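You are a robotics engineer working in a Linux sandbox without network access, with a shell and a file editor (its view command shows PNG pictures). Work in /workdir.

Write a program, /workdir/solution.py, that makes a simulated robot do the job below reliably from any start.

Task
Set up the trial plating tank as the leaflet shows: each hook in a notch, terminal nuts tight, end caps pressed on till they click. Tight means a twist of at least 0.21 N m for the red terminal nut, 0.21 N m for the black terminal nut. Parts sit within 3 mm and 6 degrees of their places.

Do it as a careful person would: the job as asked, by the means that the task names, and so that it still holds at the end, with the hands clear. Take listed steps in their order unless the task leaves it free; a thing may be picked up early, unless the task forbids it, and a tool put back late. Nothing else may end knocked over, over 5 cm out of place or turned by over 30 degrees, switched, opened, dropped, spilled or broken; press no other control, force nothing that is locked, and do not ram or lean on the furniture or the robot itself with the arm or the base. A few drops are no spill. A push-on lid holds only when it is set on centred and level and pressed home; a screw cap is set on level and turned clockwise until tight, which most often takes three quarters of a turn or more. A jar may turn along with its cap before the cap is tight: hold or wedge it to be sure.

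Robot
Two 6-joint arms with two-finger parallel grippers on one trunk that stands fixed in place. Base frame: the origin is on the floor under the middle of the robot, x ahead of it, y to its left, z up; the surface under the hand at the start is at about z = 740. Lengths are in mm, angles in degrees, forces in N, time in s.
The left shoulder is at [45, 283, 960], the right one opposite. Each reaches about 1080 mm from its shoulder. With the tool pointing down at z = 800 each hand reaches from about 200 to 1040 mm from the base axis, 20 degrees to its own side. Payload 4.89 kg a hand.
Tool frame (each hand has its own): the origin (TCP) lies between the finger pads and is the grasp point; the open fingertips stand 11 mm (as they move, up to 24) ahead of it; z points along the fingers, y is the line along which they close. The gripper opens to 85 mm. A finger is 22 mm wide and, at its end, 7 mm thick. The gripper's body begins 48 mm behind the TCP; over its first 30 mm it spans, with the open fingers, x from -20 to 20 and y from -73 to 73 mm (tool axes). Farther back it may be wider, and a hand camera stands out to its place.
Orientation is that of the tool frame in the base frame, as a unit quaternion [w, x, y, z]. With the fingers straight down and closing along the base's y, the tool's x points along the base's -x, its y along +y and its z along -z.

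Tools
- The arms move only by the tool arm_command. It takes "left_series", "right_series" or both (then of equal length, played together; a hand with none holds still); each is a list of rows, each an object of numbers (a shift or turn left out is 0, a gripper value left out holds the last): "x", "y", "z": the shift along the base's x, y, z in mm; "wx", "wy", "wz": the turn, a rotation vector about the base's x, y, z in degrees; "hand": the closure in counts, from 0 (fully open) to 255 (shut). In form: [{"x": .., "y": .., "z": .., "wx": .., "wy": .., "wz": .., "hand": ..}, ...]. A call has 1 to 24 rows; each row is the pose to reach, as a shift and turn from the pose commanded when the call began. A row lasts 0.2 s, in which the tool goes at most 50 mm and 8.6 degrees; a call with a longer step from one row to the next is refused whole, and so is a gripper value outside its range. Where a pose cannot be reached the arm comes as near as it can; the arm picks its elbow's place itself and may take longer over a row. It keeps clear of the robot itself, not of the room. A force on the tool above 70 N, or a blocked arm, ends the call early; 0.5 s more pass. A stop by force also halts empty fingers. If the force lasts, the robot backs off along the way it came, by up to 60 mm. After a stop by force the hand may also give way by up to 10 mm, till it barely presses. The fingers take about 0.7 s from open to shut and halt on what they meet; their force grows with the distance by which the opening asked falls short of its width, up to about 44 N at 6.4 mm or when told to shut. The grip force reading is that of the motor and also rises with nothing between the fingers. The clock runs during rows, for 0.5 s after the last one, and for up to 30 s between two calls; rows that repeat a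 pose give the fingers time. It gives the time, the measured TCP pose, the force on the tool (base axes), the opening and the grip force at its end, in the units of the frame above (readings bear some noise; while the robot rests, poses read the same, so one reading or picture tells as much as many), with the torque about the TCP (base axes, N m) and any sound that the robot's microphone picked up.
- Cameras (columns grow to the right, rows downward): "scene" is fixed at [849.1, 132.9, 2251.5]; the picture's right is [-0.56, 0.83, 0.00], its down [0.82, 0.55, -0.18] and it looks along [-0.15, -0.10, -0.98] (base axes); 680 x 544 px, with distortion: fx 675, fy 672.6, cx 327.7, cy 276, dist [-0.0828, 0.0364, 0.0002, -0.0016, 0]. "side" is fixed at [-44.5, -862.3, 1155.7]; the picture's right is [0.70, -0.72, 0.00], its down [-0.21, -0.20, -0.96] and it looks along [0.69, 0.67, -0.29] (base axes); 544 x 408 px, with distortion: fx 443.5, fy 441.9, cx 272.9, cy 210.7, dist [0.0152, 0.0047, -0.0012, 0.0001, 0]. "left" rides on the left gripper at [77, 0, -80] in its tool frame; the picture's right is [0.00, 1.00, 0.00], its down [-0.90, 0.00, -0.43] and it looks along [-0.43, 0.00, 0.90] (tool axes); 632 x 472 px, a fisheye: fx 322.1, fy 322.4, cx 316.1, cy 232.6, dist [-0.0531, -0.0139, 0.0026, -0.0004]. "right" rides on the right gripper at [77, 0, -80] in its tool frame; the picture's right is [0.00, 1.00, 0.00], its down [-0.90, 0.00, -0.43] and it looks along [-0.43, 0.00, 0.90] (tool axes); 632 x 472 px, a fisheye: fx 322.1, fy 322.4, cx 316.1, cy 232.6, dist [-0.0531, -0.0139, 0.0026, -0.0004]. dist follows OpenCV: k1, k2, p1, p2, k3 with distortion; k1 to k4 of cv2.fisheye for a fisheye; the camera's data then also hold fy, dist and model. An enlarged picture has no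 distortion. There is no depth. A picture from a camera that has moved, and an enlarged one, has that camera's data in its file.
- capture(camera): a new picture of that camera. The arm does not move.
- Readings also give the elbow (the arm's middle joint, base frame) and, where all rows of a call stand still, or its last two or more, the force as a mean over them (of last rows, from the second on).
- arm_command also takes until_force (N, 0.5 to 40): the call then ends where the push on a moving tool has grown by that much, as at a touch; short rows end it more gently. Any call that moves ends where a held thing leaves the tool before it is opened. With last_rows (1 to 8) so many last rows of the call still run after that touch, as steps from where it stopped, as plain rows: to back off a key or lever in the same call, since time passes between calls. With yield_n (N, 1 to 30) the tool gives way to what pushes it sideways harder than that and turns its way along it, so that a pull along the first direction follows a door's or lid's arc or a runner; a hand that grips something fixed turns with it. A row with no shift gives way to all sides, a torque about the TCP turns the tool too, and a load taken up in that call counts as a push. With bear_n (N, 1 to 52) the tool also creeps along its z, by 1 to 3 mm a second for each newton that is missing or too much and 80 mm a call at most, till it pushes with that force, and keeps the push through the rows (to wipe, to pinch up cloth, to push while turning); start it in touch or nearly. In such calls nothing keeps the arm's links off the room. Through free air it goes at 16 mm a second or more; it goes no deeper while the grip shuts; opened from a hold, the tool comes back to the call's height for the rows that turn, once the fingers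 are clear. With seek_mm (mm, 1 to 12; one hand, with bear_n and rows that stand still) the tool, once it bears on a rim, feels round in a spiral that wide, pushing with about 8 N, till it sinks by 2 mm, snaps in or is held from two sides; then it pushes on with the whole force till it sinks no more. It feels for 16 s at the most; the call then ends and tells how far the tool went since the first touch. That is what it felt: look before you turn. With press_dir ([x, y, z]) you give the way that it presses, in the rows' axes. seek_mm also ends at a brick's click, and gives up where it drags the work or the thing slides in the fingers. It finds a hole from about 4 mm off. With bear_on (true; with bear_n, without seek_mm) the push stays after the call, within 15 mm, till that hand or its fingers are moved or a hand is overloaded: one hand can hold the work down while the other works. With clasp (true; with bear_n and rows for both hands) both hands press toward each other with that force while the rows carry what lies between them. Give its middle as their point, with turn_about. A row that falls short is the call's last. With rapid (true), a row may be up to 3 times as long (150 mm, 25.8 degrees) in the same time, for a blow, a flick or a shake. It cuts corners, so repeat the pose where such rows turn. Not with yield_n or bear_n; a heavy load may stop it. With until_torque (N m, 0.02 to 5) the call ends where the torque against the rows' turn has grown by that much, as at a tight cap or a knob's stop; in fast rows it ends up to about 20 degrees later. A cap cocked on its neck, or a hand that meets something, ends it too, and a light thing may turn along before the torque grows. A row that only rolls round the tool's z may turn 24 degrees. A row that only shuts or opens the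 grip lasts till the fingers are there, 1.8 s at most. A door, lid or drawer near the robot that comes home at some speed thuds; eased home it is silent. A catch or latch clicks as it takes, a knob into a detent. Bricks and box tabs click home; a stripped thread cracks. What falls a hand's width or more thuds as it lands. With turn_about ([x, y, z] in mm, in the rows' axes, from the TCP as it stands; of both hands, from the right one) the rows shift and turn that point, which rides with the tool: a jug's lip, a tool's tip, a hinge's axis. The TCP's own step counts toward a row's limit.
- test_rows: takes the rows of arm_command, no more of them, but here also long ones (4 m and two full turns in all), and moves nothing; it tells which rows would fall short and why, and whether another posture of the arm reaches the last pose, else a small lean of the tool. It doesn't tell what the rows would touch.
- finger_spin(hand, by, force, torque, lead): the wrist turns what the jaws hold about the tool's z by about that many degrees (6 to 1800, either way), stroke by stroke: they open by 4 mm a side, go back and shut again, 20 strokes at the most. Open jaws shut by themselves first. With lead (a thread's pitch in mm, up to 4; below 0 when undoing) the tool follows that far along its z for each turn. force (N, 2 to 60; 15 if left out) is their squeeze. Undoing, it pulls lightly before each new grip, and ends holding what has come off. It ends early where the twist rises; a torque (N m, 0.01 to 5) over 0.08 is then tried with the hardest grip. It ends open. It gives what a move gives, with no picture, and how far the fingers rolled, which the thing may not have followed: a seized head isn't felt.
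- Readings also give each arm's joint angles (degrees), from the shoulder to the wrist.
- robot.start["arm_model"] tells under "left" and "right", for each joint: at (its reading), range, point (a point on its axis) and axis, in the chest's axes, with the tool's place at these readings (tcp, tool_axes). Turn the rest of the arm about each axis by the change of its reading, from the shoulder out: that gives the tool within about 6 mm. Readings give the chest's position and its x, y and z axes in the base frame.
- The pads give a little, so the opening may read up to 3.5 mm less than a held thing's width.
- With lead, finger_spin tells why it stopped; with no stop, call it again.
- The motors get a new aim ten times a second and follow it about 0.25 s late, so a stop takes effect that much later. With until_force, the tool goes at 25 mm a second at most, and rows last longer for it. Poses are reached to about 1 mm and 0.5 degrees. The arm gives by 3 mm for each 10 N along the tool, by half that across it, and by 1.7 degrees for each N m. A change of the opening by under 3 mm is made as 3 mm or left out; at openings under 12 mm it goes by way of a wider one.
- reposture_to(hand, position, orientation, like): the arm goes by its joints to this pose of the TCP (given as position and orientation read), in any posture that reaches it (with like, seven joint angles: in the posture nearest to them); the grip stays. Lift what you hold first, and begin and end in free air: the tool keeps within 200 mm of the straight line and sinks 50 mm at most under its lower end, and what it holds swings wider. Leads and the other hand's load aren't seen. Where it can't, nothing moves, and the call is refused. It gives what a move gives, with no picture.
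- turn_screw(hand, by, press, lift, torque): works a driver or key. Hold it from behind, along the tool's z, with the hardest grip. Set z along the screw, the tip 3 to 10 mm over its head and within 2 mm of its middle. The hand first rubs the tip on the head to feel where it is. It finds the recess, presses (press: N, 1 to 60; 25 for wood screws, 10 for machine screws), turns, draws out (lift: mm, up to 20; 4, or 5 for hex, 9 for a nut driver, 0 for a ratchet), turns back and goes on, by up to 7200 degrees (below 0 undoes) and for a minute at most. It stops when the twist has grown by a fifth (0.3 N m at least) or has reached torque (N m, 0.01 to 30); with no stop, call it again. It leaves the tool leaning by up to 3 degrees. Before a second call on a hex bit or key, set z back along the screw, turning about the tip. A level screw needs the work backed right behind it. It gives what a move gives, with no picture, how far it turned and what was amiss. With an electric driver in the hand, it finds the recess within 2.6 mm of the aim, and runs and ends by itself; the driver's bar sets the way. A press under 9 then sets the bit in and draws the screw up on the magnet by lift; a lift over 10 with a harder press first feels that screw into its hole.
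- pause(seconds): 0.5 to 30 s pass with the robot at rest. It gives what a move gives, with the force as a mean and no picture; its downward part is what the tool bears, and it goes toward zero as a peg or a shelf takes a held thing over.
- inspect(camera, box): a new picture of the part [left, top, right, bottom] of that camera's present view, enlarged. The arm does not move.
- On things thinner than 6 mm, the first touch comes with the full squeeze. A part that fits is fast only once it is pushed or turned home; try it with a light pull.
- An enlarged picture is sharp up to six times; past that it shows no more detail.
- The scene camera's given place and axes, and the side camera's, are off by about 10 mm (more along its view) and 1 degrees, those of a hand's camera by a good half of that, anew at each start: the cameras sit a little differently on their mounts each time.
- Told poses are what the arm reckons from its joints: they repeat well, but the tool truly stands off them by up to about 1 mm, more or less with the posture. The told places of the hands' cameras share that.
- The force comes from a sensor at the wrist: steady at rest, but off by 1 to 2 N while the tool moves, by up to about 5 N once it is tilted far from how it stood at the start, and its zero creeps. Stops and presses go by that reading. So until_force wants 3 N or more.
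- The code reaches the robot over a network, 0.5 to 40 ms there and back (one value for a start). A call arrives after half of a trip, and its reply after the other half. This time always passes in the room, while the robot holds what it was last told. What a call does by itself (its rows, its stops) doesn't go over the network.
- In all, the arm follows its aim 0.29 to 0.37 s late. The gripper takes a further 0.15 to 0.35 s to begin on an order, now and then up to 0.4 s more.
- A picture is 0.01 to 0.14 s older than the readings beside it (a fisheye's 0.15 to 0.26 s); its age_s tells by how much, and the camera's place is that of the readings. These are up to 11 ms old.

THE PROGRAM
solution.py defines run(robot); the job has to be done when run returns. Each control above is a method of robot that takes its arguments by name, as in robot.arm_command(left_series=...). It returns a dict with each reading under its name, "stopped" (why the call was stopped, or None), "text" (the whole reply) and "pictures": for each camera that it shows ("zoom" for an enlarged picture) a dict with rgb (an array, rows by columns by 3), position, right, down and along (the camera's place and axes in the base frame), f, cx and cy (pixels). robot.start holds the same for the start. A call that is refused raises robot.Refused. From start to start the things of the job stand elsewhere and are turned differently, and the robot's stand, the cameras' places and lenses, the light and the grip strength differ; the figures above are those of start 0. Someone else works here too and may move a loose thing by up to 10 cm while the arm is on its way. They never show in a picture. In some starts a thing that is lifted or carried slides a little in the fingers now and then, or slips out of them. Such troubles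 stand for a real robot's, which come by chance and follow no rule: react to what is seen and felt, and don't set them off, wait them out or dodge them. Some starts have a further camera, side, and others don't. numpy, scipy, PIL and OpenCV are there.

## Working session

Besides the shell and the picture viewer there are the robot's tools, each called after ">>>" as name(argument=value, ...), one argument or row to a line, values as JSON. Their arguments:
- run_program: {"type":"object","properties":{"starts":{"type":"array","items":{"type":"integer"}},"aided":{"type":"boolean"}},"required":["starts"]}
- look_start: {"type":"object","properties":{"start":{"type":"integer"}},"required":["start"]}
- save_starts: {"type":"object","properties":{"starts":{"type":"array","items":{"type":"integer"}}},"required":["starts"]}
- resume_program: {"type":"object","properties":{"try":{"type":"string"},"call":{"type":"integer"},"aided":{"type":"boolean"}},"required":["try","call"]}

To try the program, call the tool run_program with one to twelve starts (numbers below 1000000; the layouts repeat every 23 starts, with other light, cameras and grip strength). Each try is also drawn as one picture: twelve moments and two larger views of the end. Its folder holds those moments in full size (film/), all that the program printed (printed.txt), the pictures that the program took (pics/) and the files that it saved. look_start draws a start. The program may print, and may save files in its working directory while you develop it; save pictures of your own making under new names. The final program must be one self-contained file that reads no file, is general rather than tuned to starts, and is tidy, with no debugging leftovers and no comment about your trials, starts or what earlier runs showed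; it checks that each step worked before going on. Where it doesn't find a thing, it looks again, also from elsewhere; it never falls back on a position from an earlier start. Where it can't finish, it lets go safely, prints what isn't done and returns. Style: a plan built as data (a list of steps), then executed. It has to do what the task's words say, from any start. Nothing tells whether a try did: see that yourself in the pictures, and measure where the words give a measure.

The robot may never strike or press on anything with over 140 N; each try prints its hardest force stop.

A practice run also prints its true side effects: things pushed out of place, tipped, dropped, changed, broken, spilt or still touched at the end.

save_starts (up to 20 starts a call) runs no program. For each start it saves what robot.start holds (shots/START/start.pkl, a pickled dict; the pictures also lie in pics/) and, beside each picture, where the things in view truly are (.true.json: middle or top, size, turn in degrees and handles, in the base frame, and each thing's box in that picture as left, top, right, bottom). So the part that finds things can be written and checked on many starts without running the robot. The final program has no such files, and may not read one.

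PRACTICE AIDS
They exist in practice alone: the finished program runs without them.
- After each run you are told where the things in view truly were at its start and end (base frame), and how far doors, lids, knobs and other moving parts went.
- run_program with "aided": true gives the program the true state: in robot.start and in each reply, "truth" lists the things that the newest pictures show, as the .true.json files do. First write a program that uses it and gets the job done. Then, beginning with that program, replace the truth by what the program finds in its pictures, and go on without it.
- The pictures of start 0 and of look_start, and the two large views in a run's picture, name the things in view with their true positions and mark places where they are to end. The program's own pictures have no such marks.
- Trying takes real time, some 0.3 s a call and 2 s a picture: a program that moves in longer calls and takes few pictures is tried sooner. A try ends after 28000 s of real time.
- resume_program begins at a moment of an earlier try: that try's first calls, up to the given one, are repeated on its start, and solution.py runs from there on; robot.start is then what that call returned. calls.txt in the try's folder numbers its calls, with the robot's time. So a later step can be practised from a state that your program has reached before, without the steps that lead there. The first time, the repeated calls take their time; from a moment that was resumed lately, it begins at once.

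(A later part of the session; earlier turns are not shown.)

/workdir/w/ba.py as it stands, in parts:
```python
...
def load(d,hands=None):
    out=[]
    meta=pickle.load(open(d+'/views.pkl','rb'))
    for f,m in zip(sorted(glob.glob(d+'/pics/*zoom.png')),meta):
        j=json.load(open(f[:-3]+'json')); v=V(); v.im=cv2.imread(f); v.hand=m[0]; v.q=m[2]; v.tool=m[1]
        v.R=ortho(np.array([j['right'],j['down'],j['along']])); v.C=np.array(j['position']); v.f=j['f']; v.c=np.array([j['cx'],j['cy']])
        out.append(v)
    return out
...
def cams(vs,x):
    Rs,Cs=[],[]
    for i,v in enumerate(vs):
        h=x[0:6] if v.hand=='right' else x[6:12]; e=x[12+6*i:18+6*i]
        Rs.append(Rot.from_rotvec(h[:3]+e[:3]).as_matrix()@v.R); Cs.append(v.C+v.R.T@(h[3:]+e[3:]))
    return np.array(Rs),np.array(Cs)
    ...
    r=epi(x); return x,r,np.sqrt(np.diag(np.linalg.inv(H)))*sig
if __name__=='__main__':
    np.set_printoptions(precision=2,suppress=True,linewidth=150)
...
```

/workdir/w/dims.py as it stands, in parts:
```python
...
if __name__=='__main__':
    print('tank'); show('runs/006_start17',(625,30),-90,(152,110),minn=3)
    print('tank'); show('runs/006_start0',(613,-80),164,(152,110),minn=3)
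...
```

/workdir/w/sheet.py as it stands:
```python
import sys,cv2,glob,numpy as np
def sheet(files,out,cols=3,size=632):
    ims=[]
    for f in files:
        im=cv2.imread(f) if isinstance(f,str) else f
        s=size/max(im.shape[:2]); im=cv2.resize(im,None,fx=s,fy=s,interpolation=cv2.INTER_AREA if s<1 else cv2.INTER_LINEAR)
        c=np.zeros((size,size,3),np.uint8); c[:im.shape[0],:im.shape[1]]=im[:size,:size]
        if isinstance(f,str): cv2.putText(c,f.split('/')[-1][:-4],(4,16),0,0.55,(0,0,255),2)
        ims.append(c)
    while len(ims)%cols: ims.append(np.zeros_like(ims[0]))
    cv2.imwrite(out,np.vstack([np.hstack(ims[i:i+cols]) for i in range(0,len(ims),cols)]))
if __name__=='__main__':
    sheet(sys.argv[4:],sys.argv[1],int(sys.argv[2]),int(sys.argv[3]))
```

>>> run_program(
  starts=[1],
)

```text
start 1: the program ran to its end; ended at 153 s after 142 calls; force stops 0; side effects: none; picture: runs/007_start1/film.png
truly, at the start (base frame, mm): trial tank middle [621.0, -178.0, 811.0], turned -93.0 degrees; anode bar middle [661.0, 22.0, 761.0], turned 8.0 degrees; nickel anode middle [768.0, -178.0, 745.0], turned -11.0 degrees; nickel anode middle [507.0, -483.0, 745.0], turned 153.0 degrees; cathode bar middle [649.0, 105.0, 761.0], turned 8.0 degrees; brass test panel middle [467.0, -106.0, 761.0], turned -99.0 degrees; brass test panel middle [745.0, -472.0, 750.0], turned -129.0 degrees; brass test panel middle [522.0, -407.0, 752.0], turned 78.0 degrees; anode bar middle [655.0, 64.0, 761.0], turned 8.0 degrees; nickel anode middle [764.0, -362.0, 779.0], turned -93.0 degrees; nickel anode middle [699.0, -401.0, 750.0], turned -100.0 degrees; immersion heater middle [624.0, 236.0, 820.0], turned -80.0 degrees; stem thermometer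 middle [716.0, 343.0, 762.0], turned -50.0 degrees; air pipe middle [567.0, 226.0, 817.0], turned -80.0 degrees; red terminal nut middle [442.0, -287.0, 751.0], turned 117.0 degrees; end cap middle [397.0, -133.0, 749.0], turned -99.0 degrees
truly, at the end (base frame, mm): trial tank middle [617.0, -182.0, 811.0], turned -90.0 degrees; anode bar middle [661.0, 22.0, 761.0], turned 8.0 degrees; nickel anode middle [768.0, -178.0, 745.0], turned -11.0 degrees; nickel anode middle [507.0, -483.0, 745.0], turned 153.0 degrees; cathode bar middle [649.0, 105.0, 761.0], turned 8.0 degrees; brass test panel middle [467.0, -106.0, 761.0], turned -99.0 degrees; brass test panel middle [745.0, -472.0, 750.0], turned -129.0 degrees; brass test panel middle [522.0, -407.0, 752.0], turned 78.0 degrees; anode bar middle [655.0, 64.0, 761.0], turned 8.0 degrees; nickel anode middle [764.0, -362.0, 779.0], turned -93.0 degrees; nickel anode middle [699.0, -401.0, 750.0], turned -100.0 degrees; immersion heater middle [624.0, 236.0, 820.0], turned -80.0 degrees; stem thermometer middle [716.0, 343.0, 762.0], turned -50.0 degrees; air pipe middle [567.0, 226.0, 817.0], turned -80.0 degrees; red terminal nut middle [442.0, -287.0, 751.0], turned 117.0 degrees; end cap middle [397.0, -133.0, 749.0], turned -99.0 degrees
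85.2 (array([ 560.1,  199.9, 1050. ]), array([[-9.999960e-01, -1.999996e-03,  1.999996e-03],
       [-1.999996e-03,  9.999980e-01,  1.999996e-06],
       [-1.999996e-03, -1.999996e-06, -9.999980e-01]]))
18.4 (array([ 559.9,  200.7, 1049.6]), array([[-0.999998,  0.      ,  0.002   ],
       [ 0.      ,  1.      ,  0.      ],
       [-0.002   ,  0.      , -0.999998]]))
18.4 (array([ 559.8,  199.1, 1049.8]), array([[ 0.        ,  0.999996  ,  0.00282885],
       [ 1.        ,  0.        ,  0.        ],
       [ 0.        ,  0.00282885, -0.999996  ]]))
85.2 (array([ 560. ,  200.3, 1049.9]), array([[ 8.00233668e-06,  9.99983995e-01, -5.65765203e-03],
       [ 9.99995999e-01,  8.00233668e-06,  2.82882602e-03],
       [ 2.82882602e-03, -5.65765203e-03, -9.99979994e-01]]))
45.2 (array([ 559.7,  200. , 1050. ]), array([[-3.00089126e-06,  9.99999000e-01,  1.41442008e-03],
       [ 9.99990997e-01, -3.00089126e-06,  4.24326025e-03],
       [ 4.24326025e-03,  1.41442008e-03, -9.99989997e-01]]))
0.0 (array([ 560.5,  200.2, 1049.9]), array([[ 3.00089126e-06,  9.99999000e-01,  1.41442008e-03],
       [ 9.99990997e-01,  3.00089126e-06, -4.24326025e-03],
       [-4.24326025e-03,  1.41442008e-03, -9.99989997e-01]]))
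```

```bash
cd /workdir; d=$(ls -d runs/*|tail -1); f=($d/pics/*zoom.png); echo ${#f[@]}; python3 w/sheet.py w/a.png 3 632 ${f[0]} ${f[2]} ${f[6]} ${f[8]} ${f[16]} ${f[19]} ${f[20]} ${f[21]} ${f[23]};python3 w/sheet.py w/b.png 3 632 ${f[@]:24:9}
```

```text
34
```

View /workdir/w/a.png

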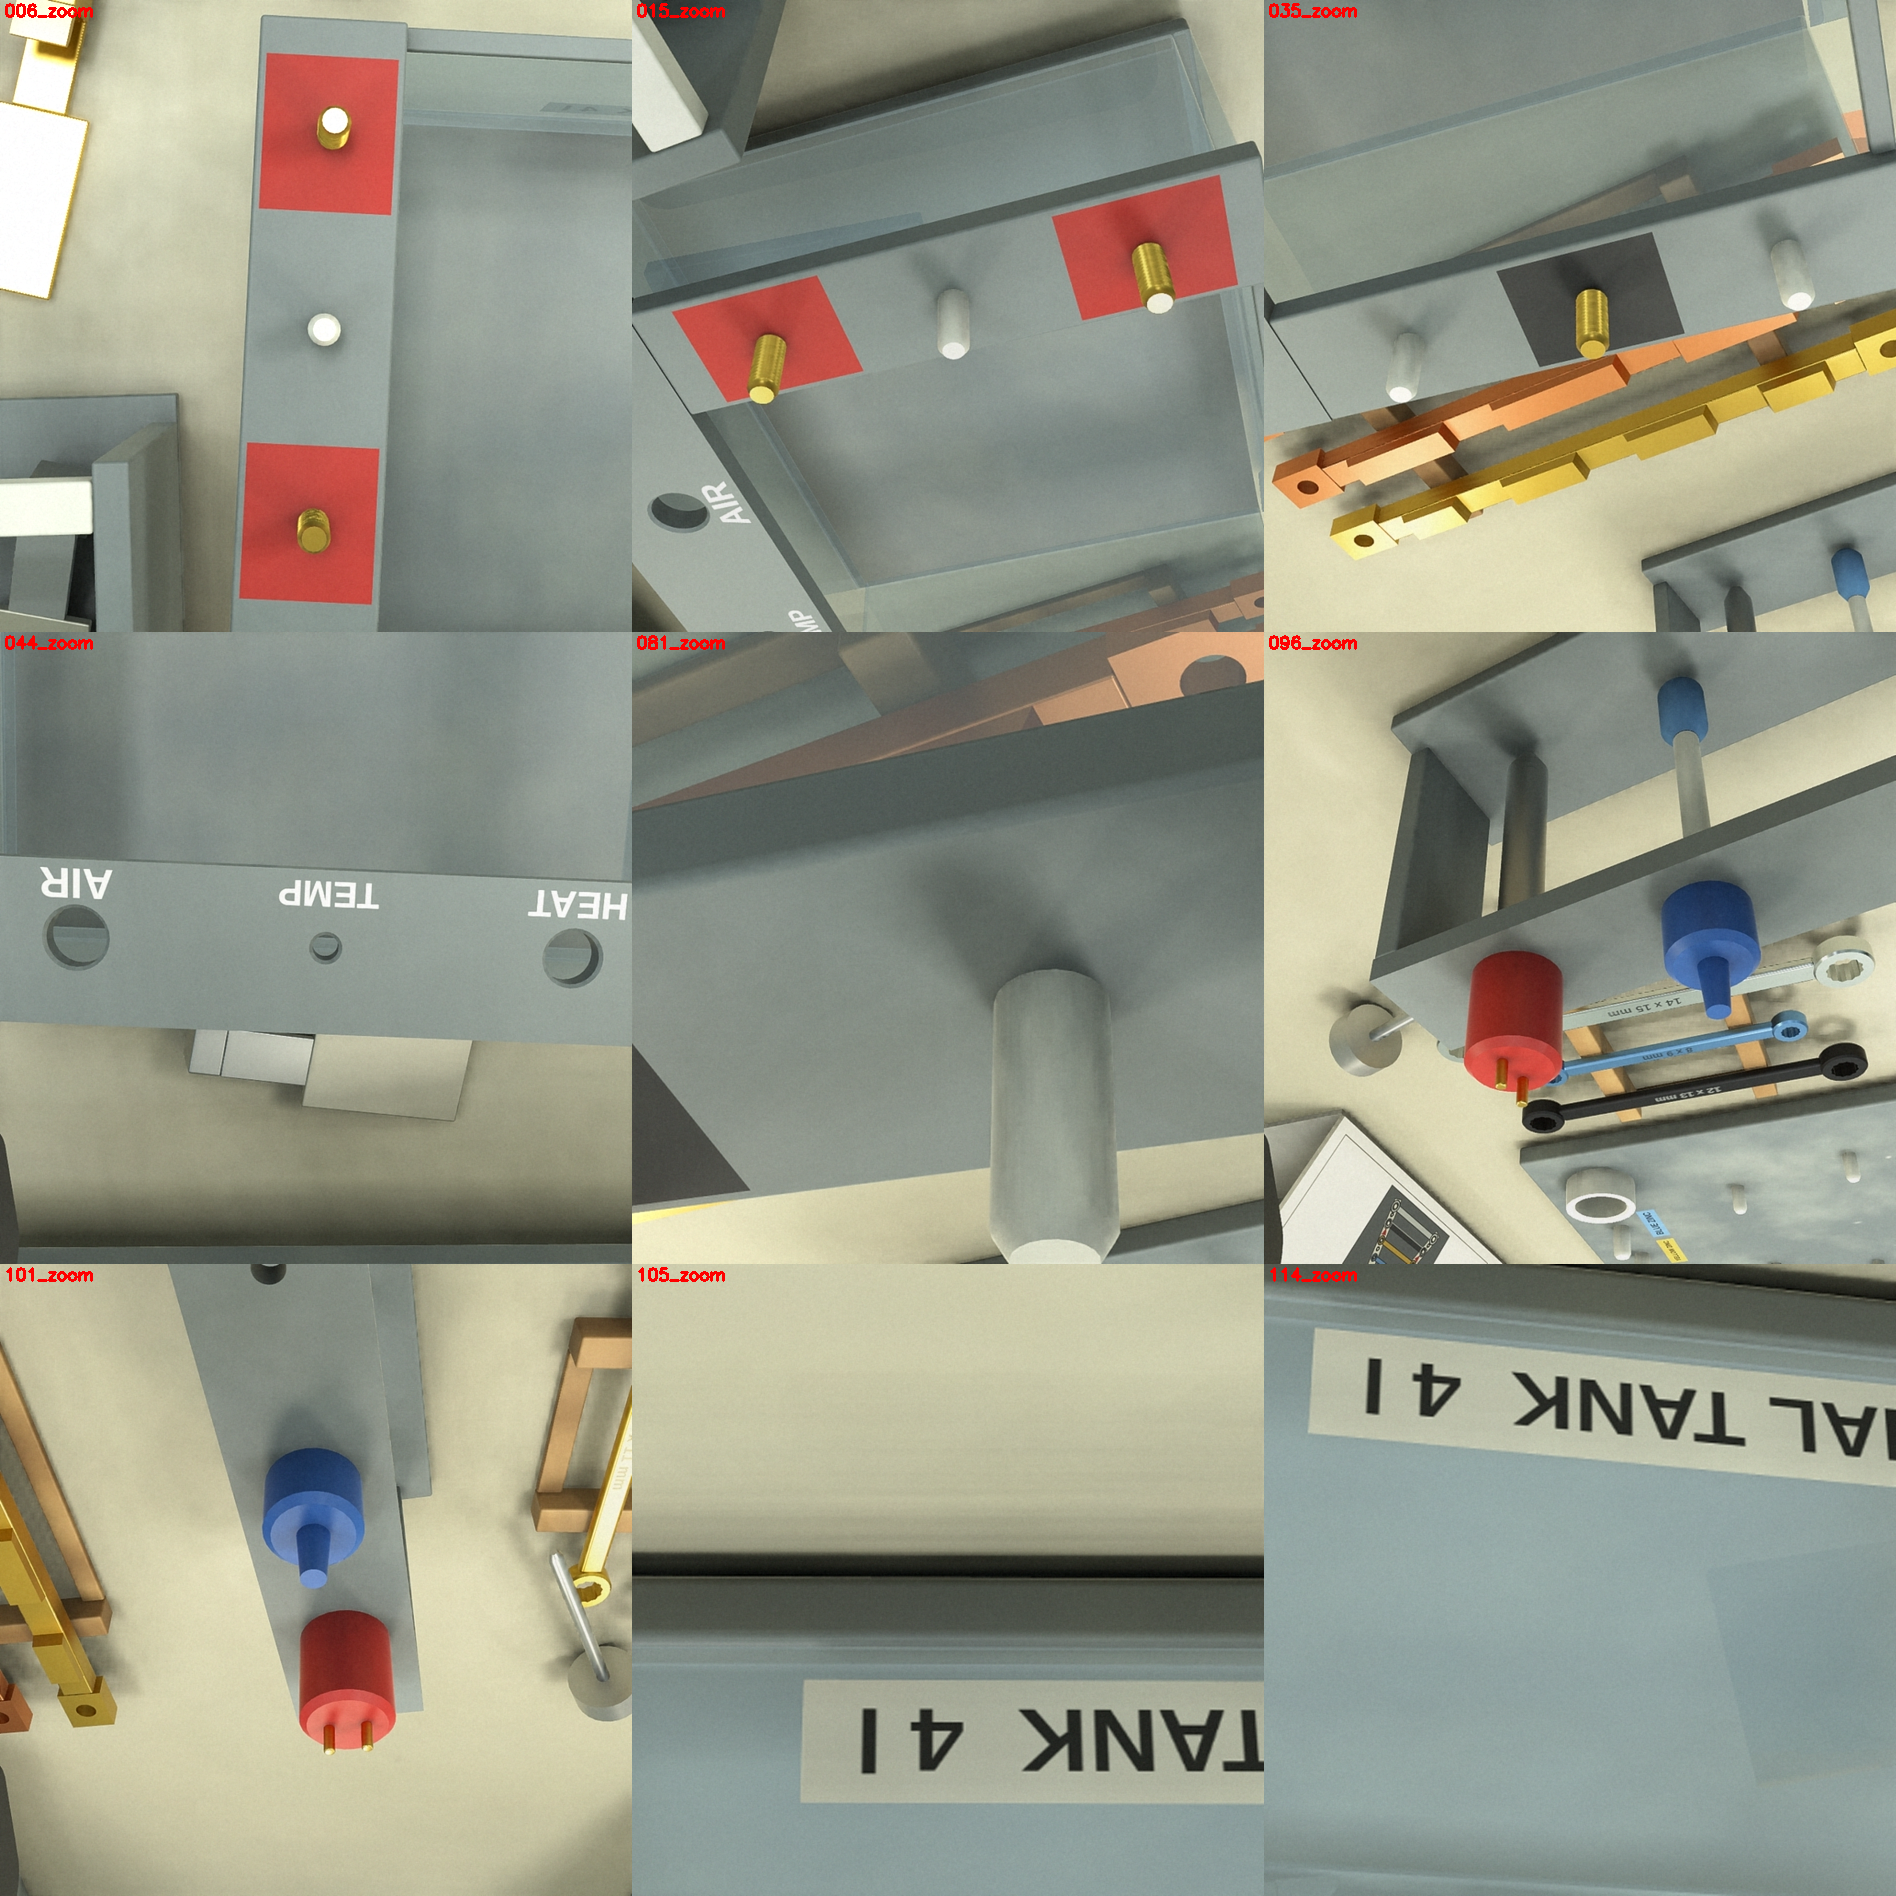

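View /workdir/w/b.png

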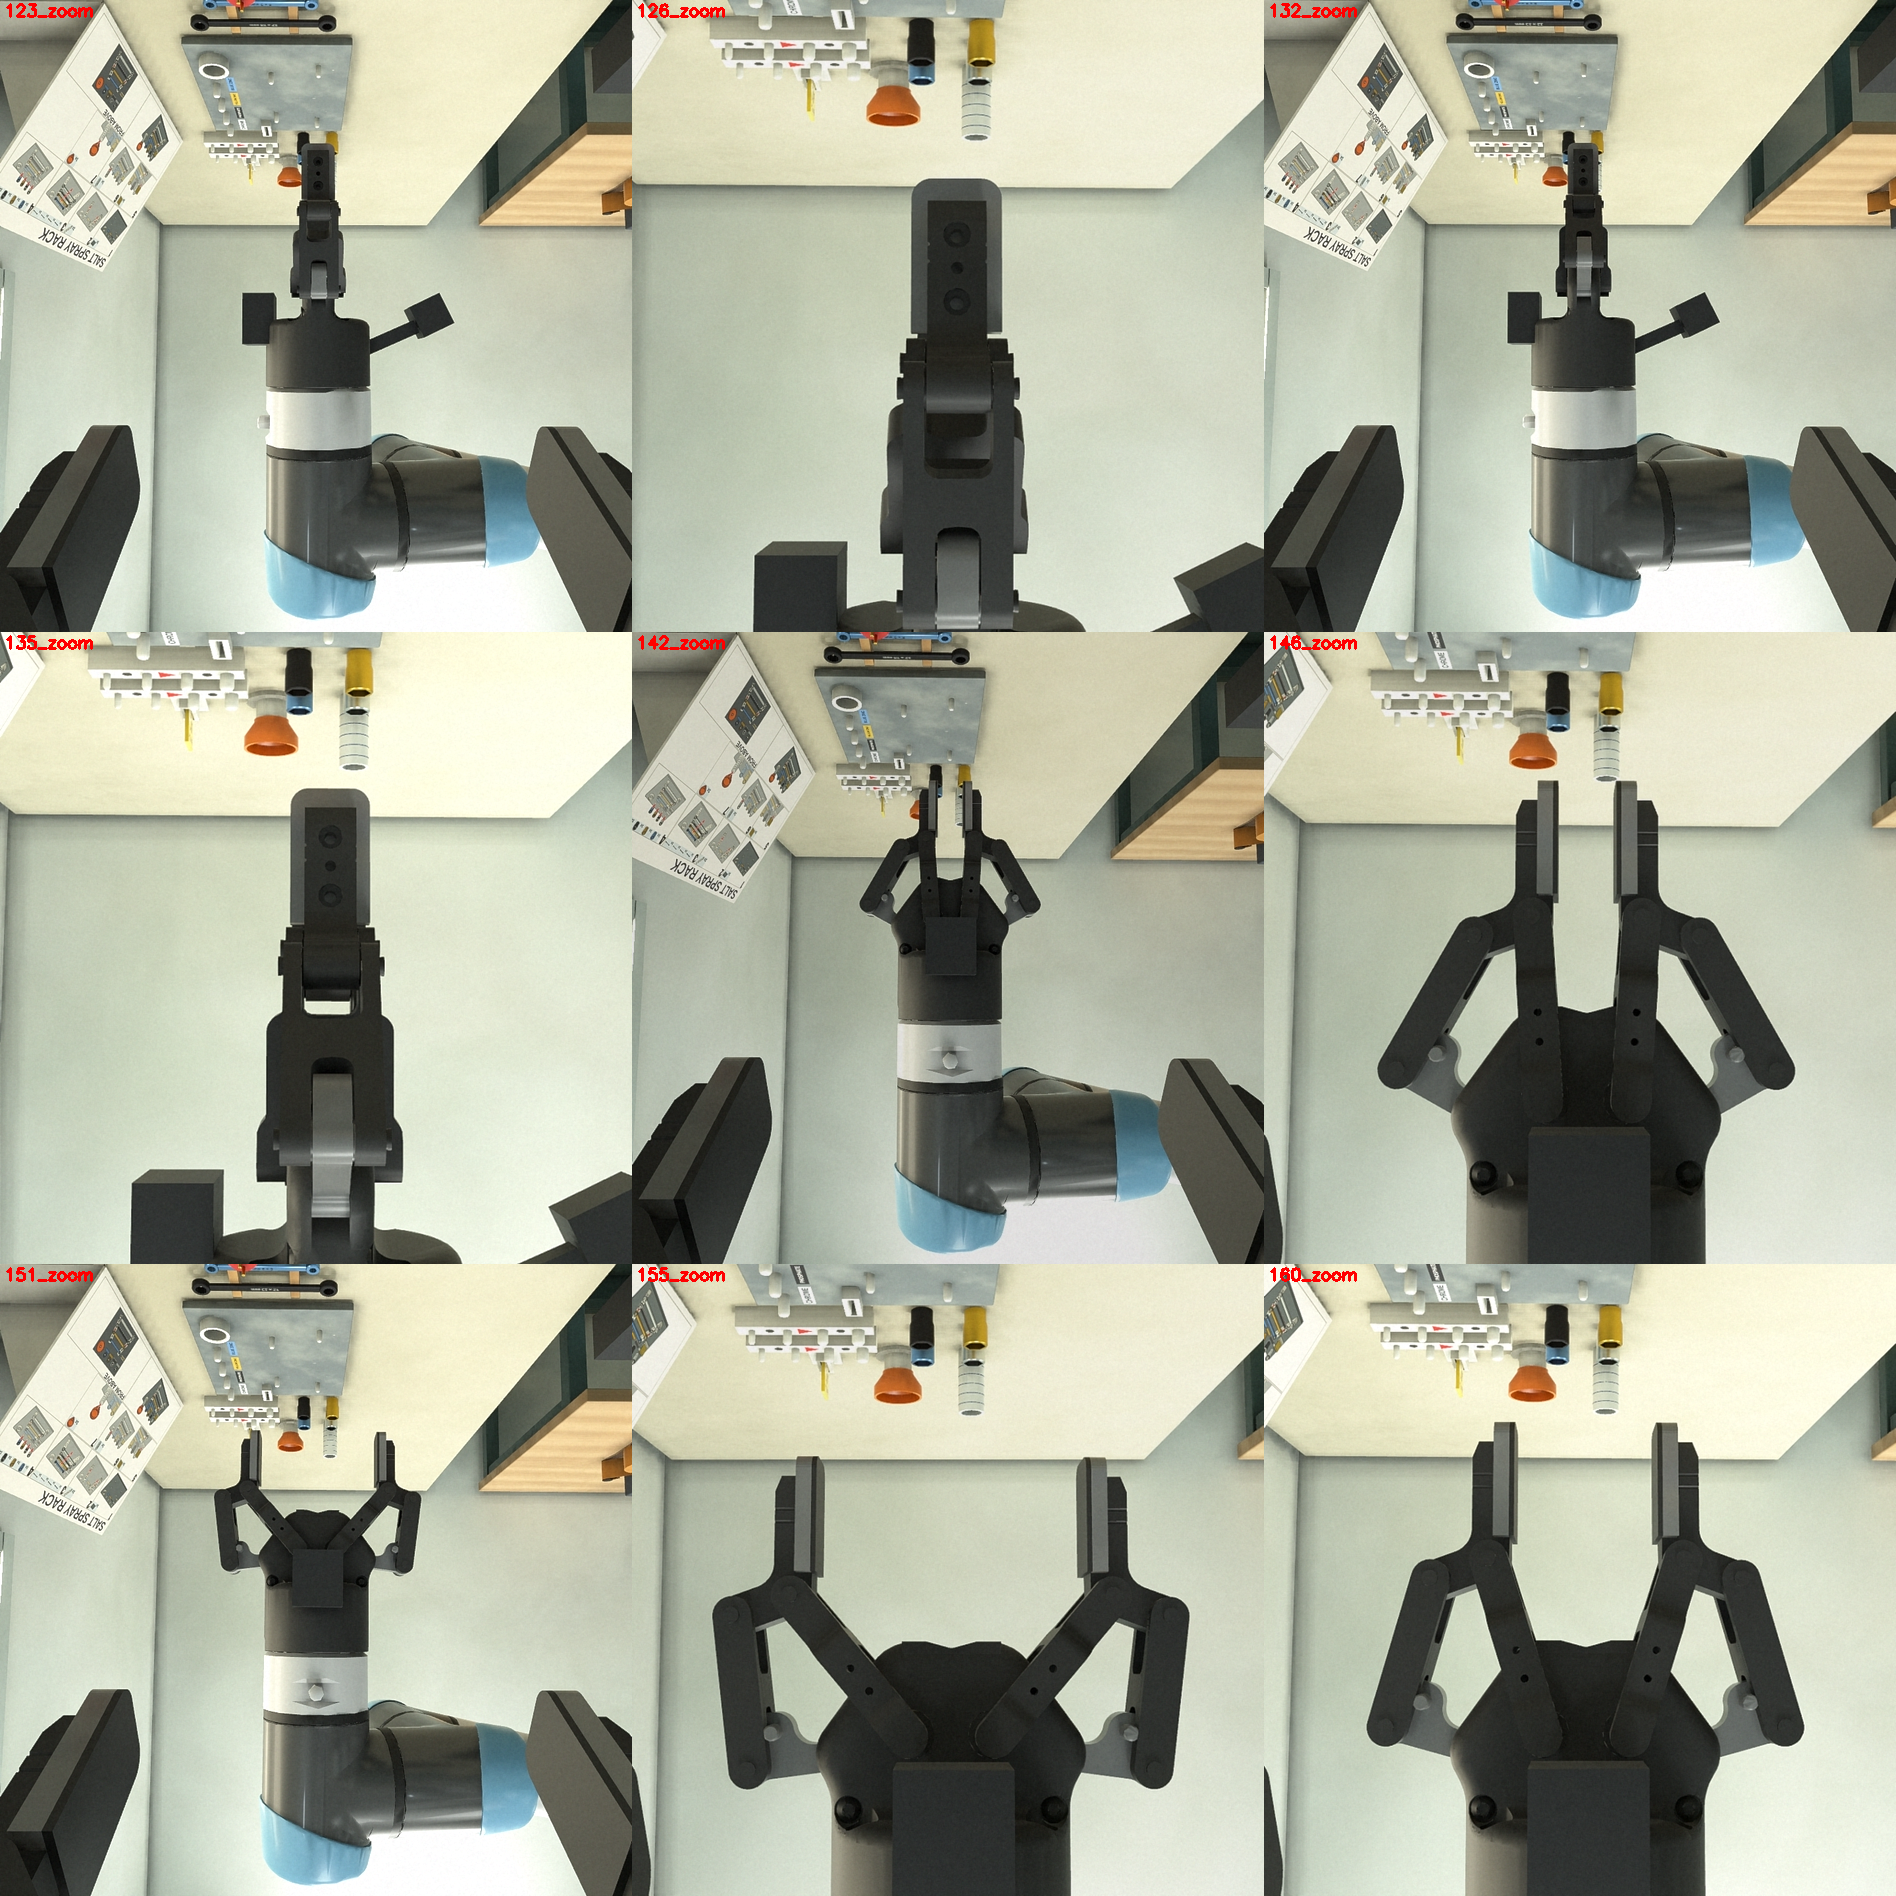

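```bash
cd /workdir; cat > w/grid.py <<'E'
from ba import *
from sheet import sheet
def loadh(d,cal):
    vs=load(d); x=pickle.load(open(cal+'/ba.pkl','rb'))[0]
    R,C=cams(vs,np.r_[x[:12],np.zeros(6*len(vs))])
    for v,r,c in zip(vs,R,C): v.R=r; v.C=c
    return vs
def orthoimg(v,O,ex,ey,xr,yr,s=4,gam=1,step=10):
    K=np.array([[v.f,0,v.c[0]],[0,v.f,v.c[1]],[0,0,1]]); O,ex,ey=map(np.array,(O,ex,ey))
    H=K@v.R@np.c_[ex/s,-ey/s,O+ex*xr[0]+ey*yr[1]-v.C]
    im=cv2.warpPerspective(v.im,H,(int((xr[1]-xr[0])*s),int((yr[1]-yr[0])*s)),flags=cv2.INTER_LINEAR|cv2.WARP_INVERSE_MAP)
    im=(255*(im/255.)**gam).astype(np.uint8); o=im.copy()
    for x in range(int(np.ceil(xr[0]/step))*step,xr[1],step):
        u=int((x-xr[0])*s); cv2.line(o,(u,0),(u,9999),(0,0,255),1); 
        if x%(2*step)==0: cv2.putText(im,str(x),(u+1,12),0,0.4,(255,0,0),1);cv2.putText(o,str(x),(u+1,12),0,0.4,(255,0,0),1)
    for y in range(int(np.ceil(yr[0]/step))*step,yr[1],step):
        u=int((yr[1]-y)*s); cv2.line(o,(0,u),(9999,u),(0,0,255),1); cv2.putText(im,str(y),(0,u),0,0.4,(255,0,0),1);cv2.putText(o,str(y),(0,u),0,0.4,(255,0,0),1)
    return cv2.addWeighted(im,0.7,o,0.3,0)
if __name__=='__main__':
    vs=loadh('runs/007_start1','runs/006_start1'); O=np.array([560,200,1050.])
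    ims=[orthoimg(vs[i],O+[0,dy,0],[-1,0,0.],[0,0,-1.],(-80,80),(-130,30),4,0.5) for i,dy in((29,-11),(32,-11),(31,-11),(33,-11),(27,-20))]
    ims.append(orthoimg(vs[26],O,[-1,0,0.],[0,0,-1.],(-160,160),(-290,30),2,0.5,20))
    sheet(ims,'w/a.png',3,640)
E
python3 w/grid.py
```

```text
(no output)
```

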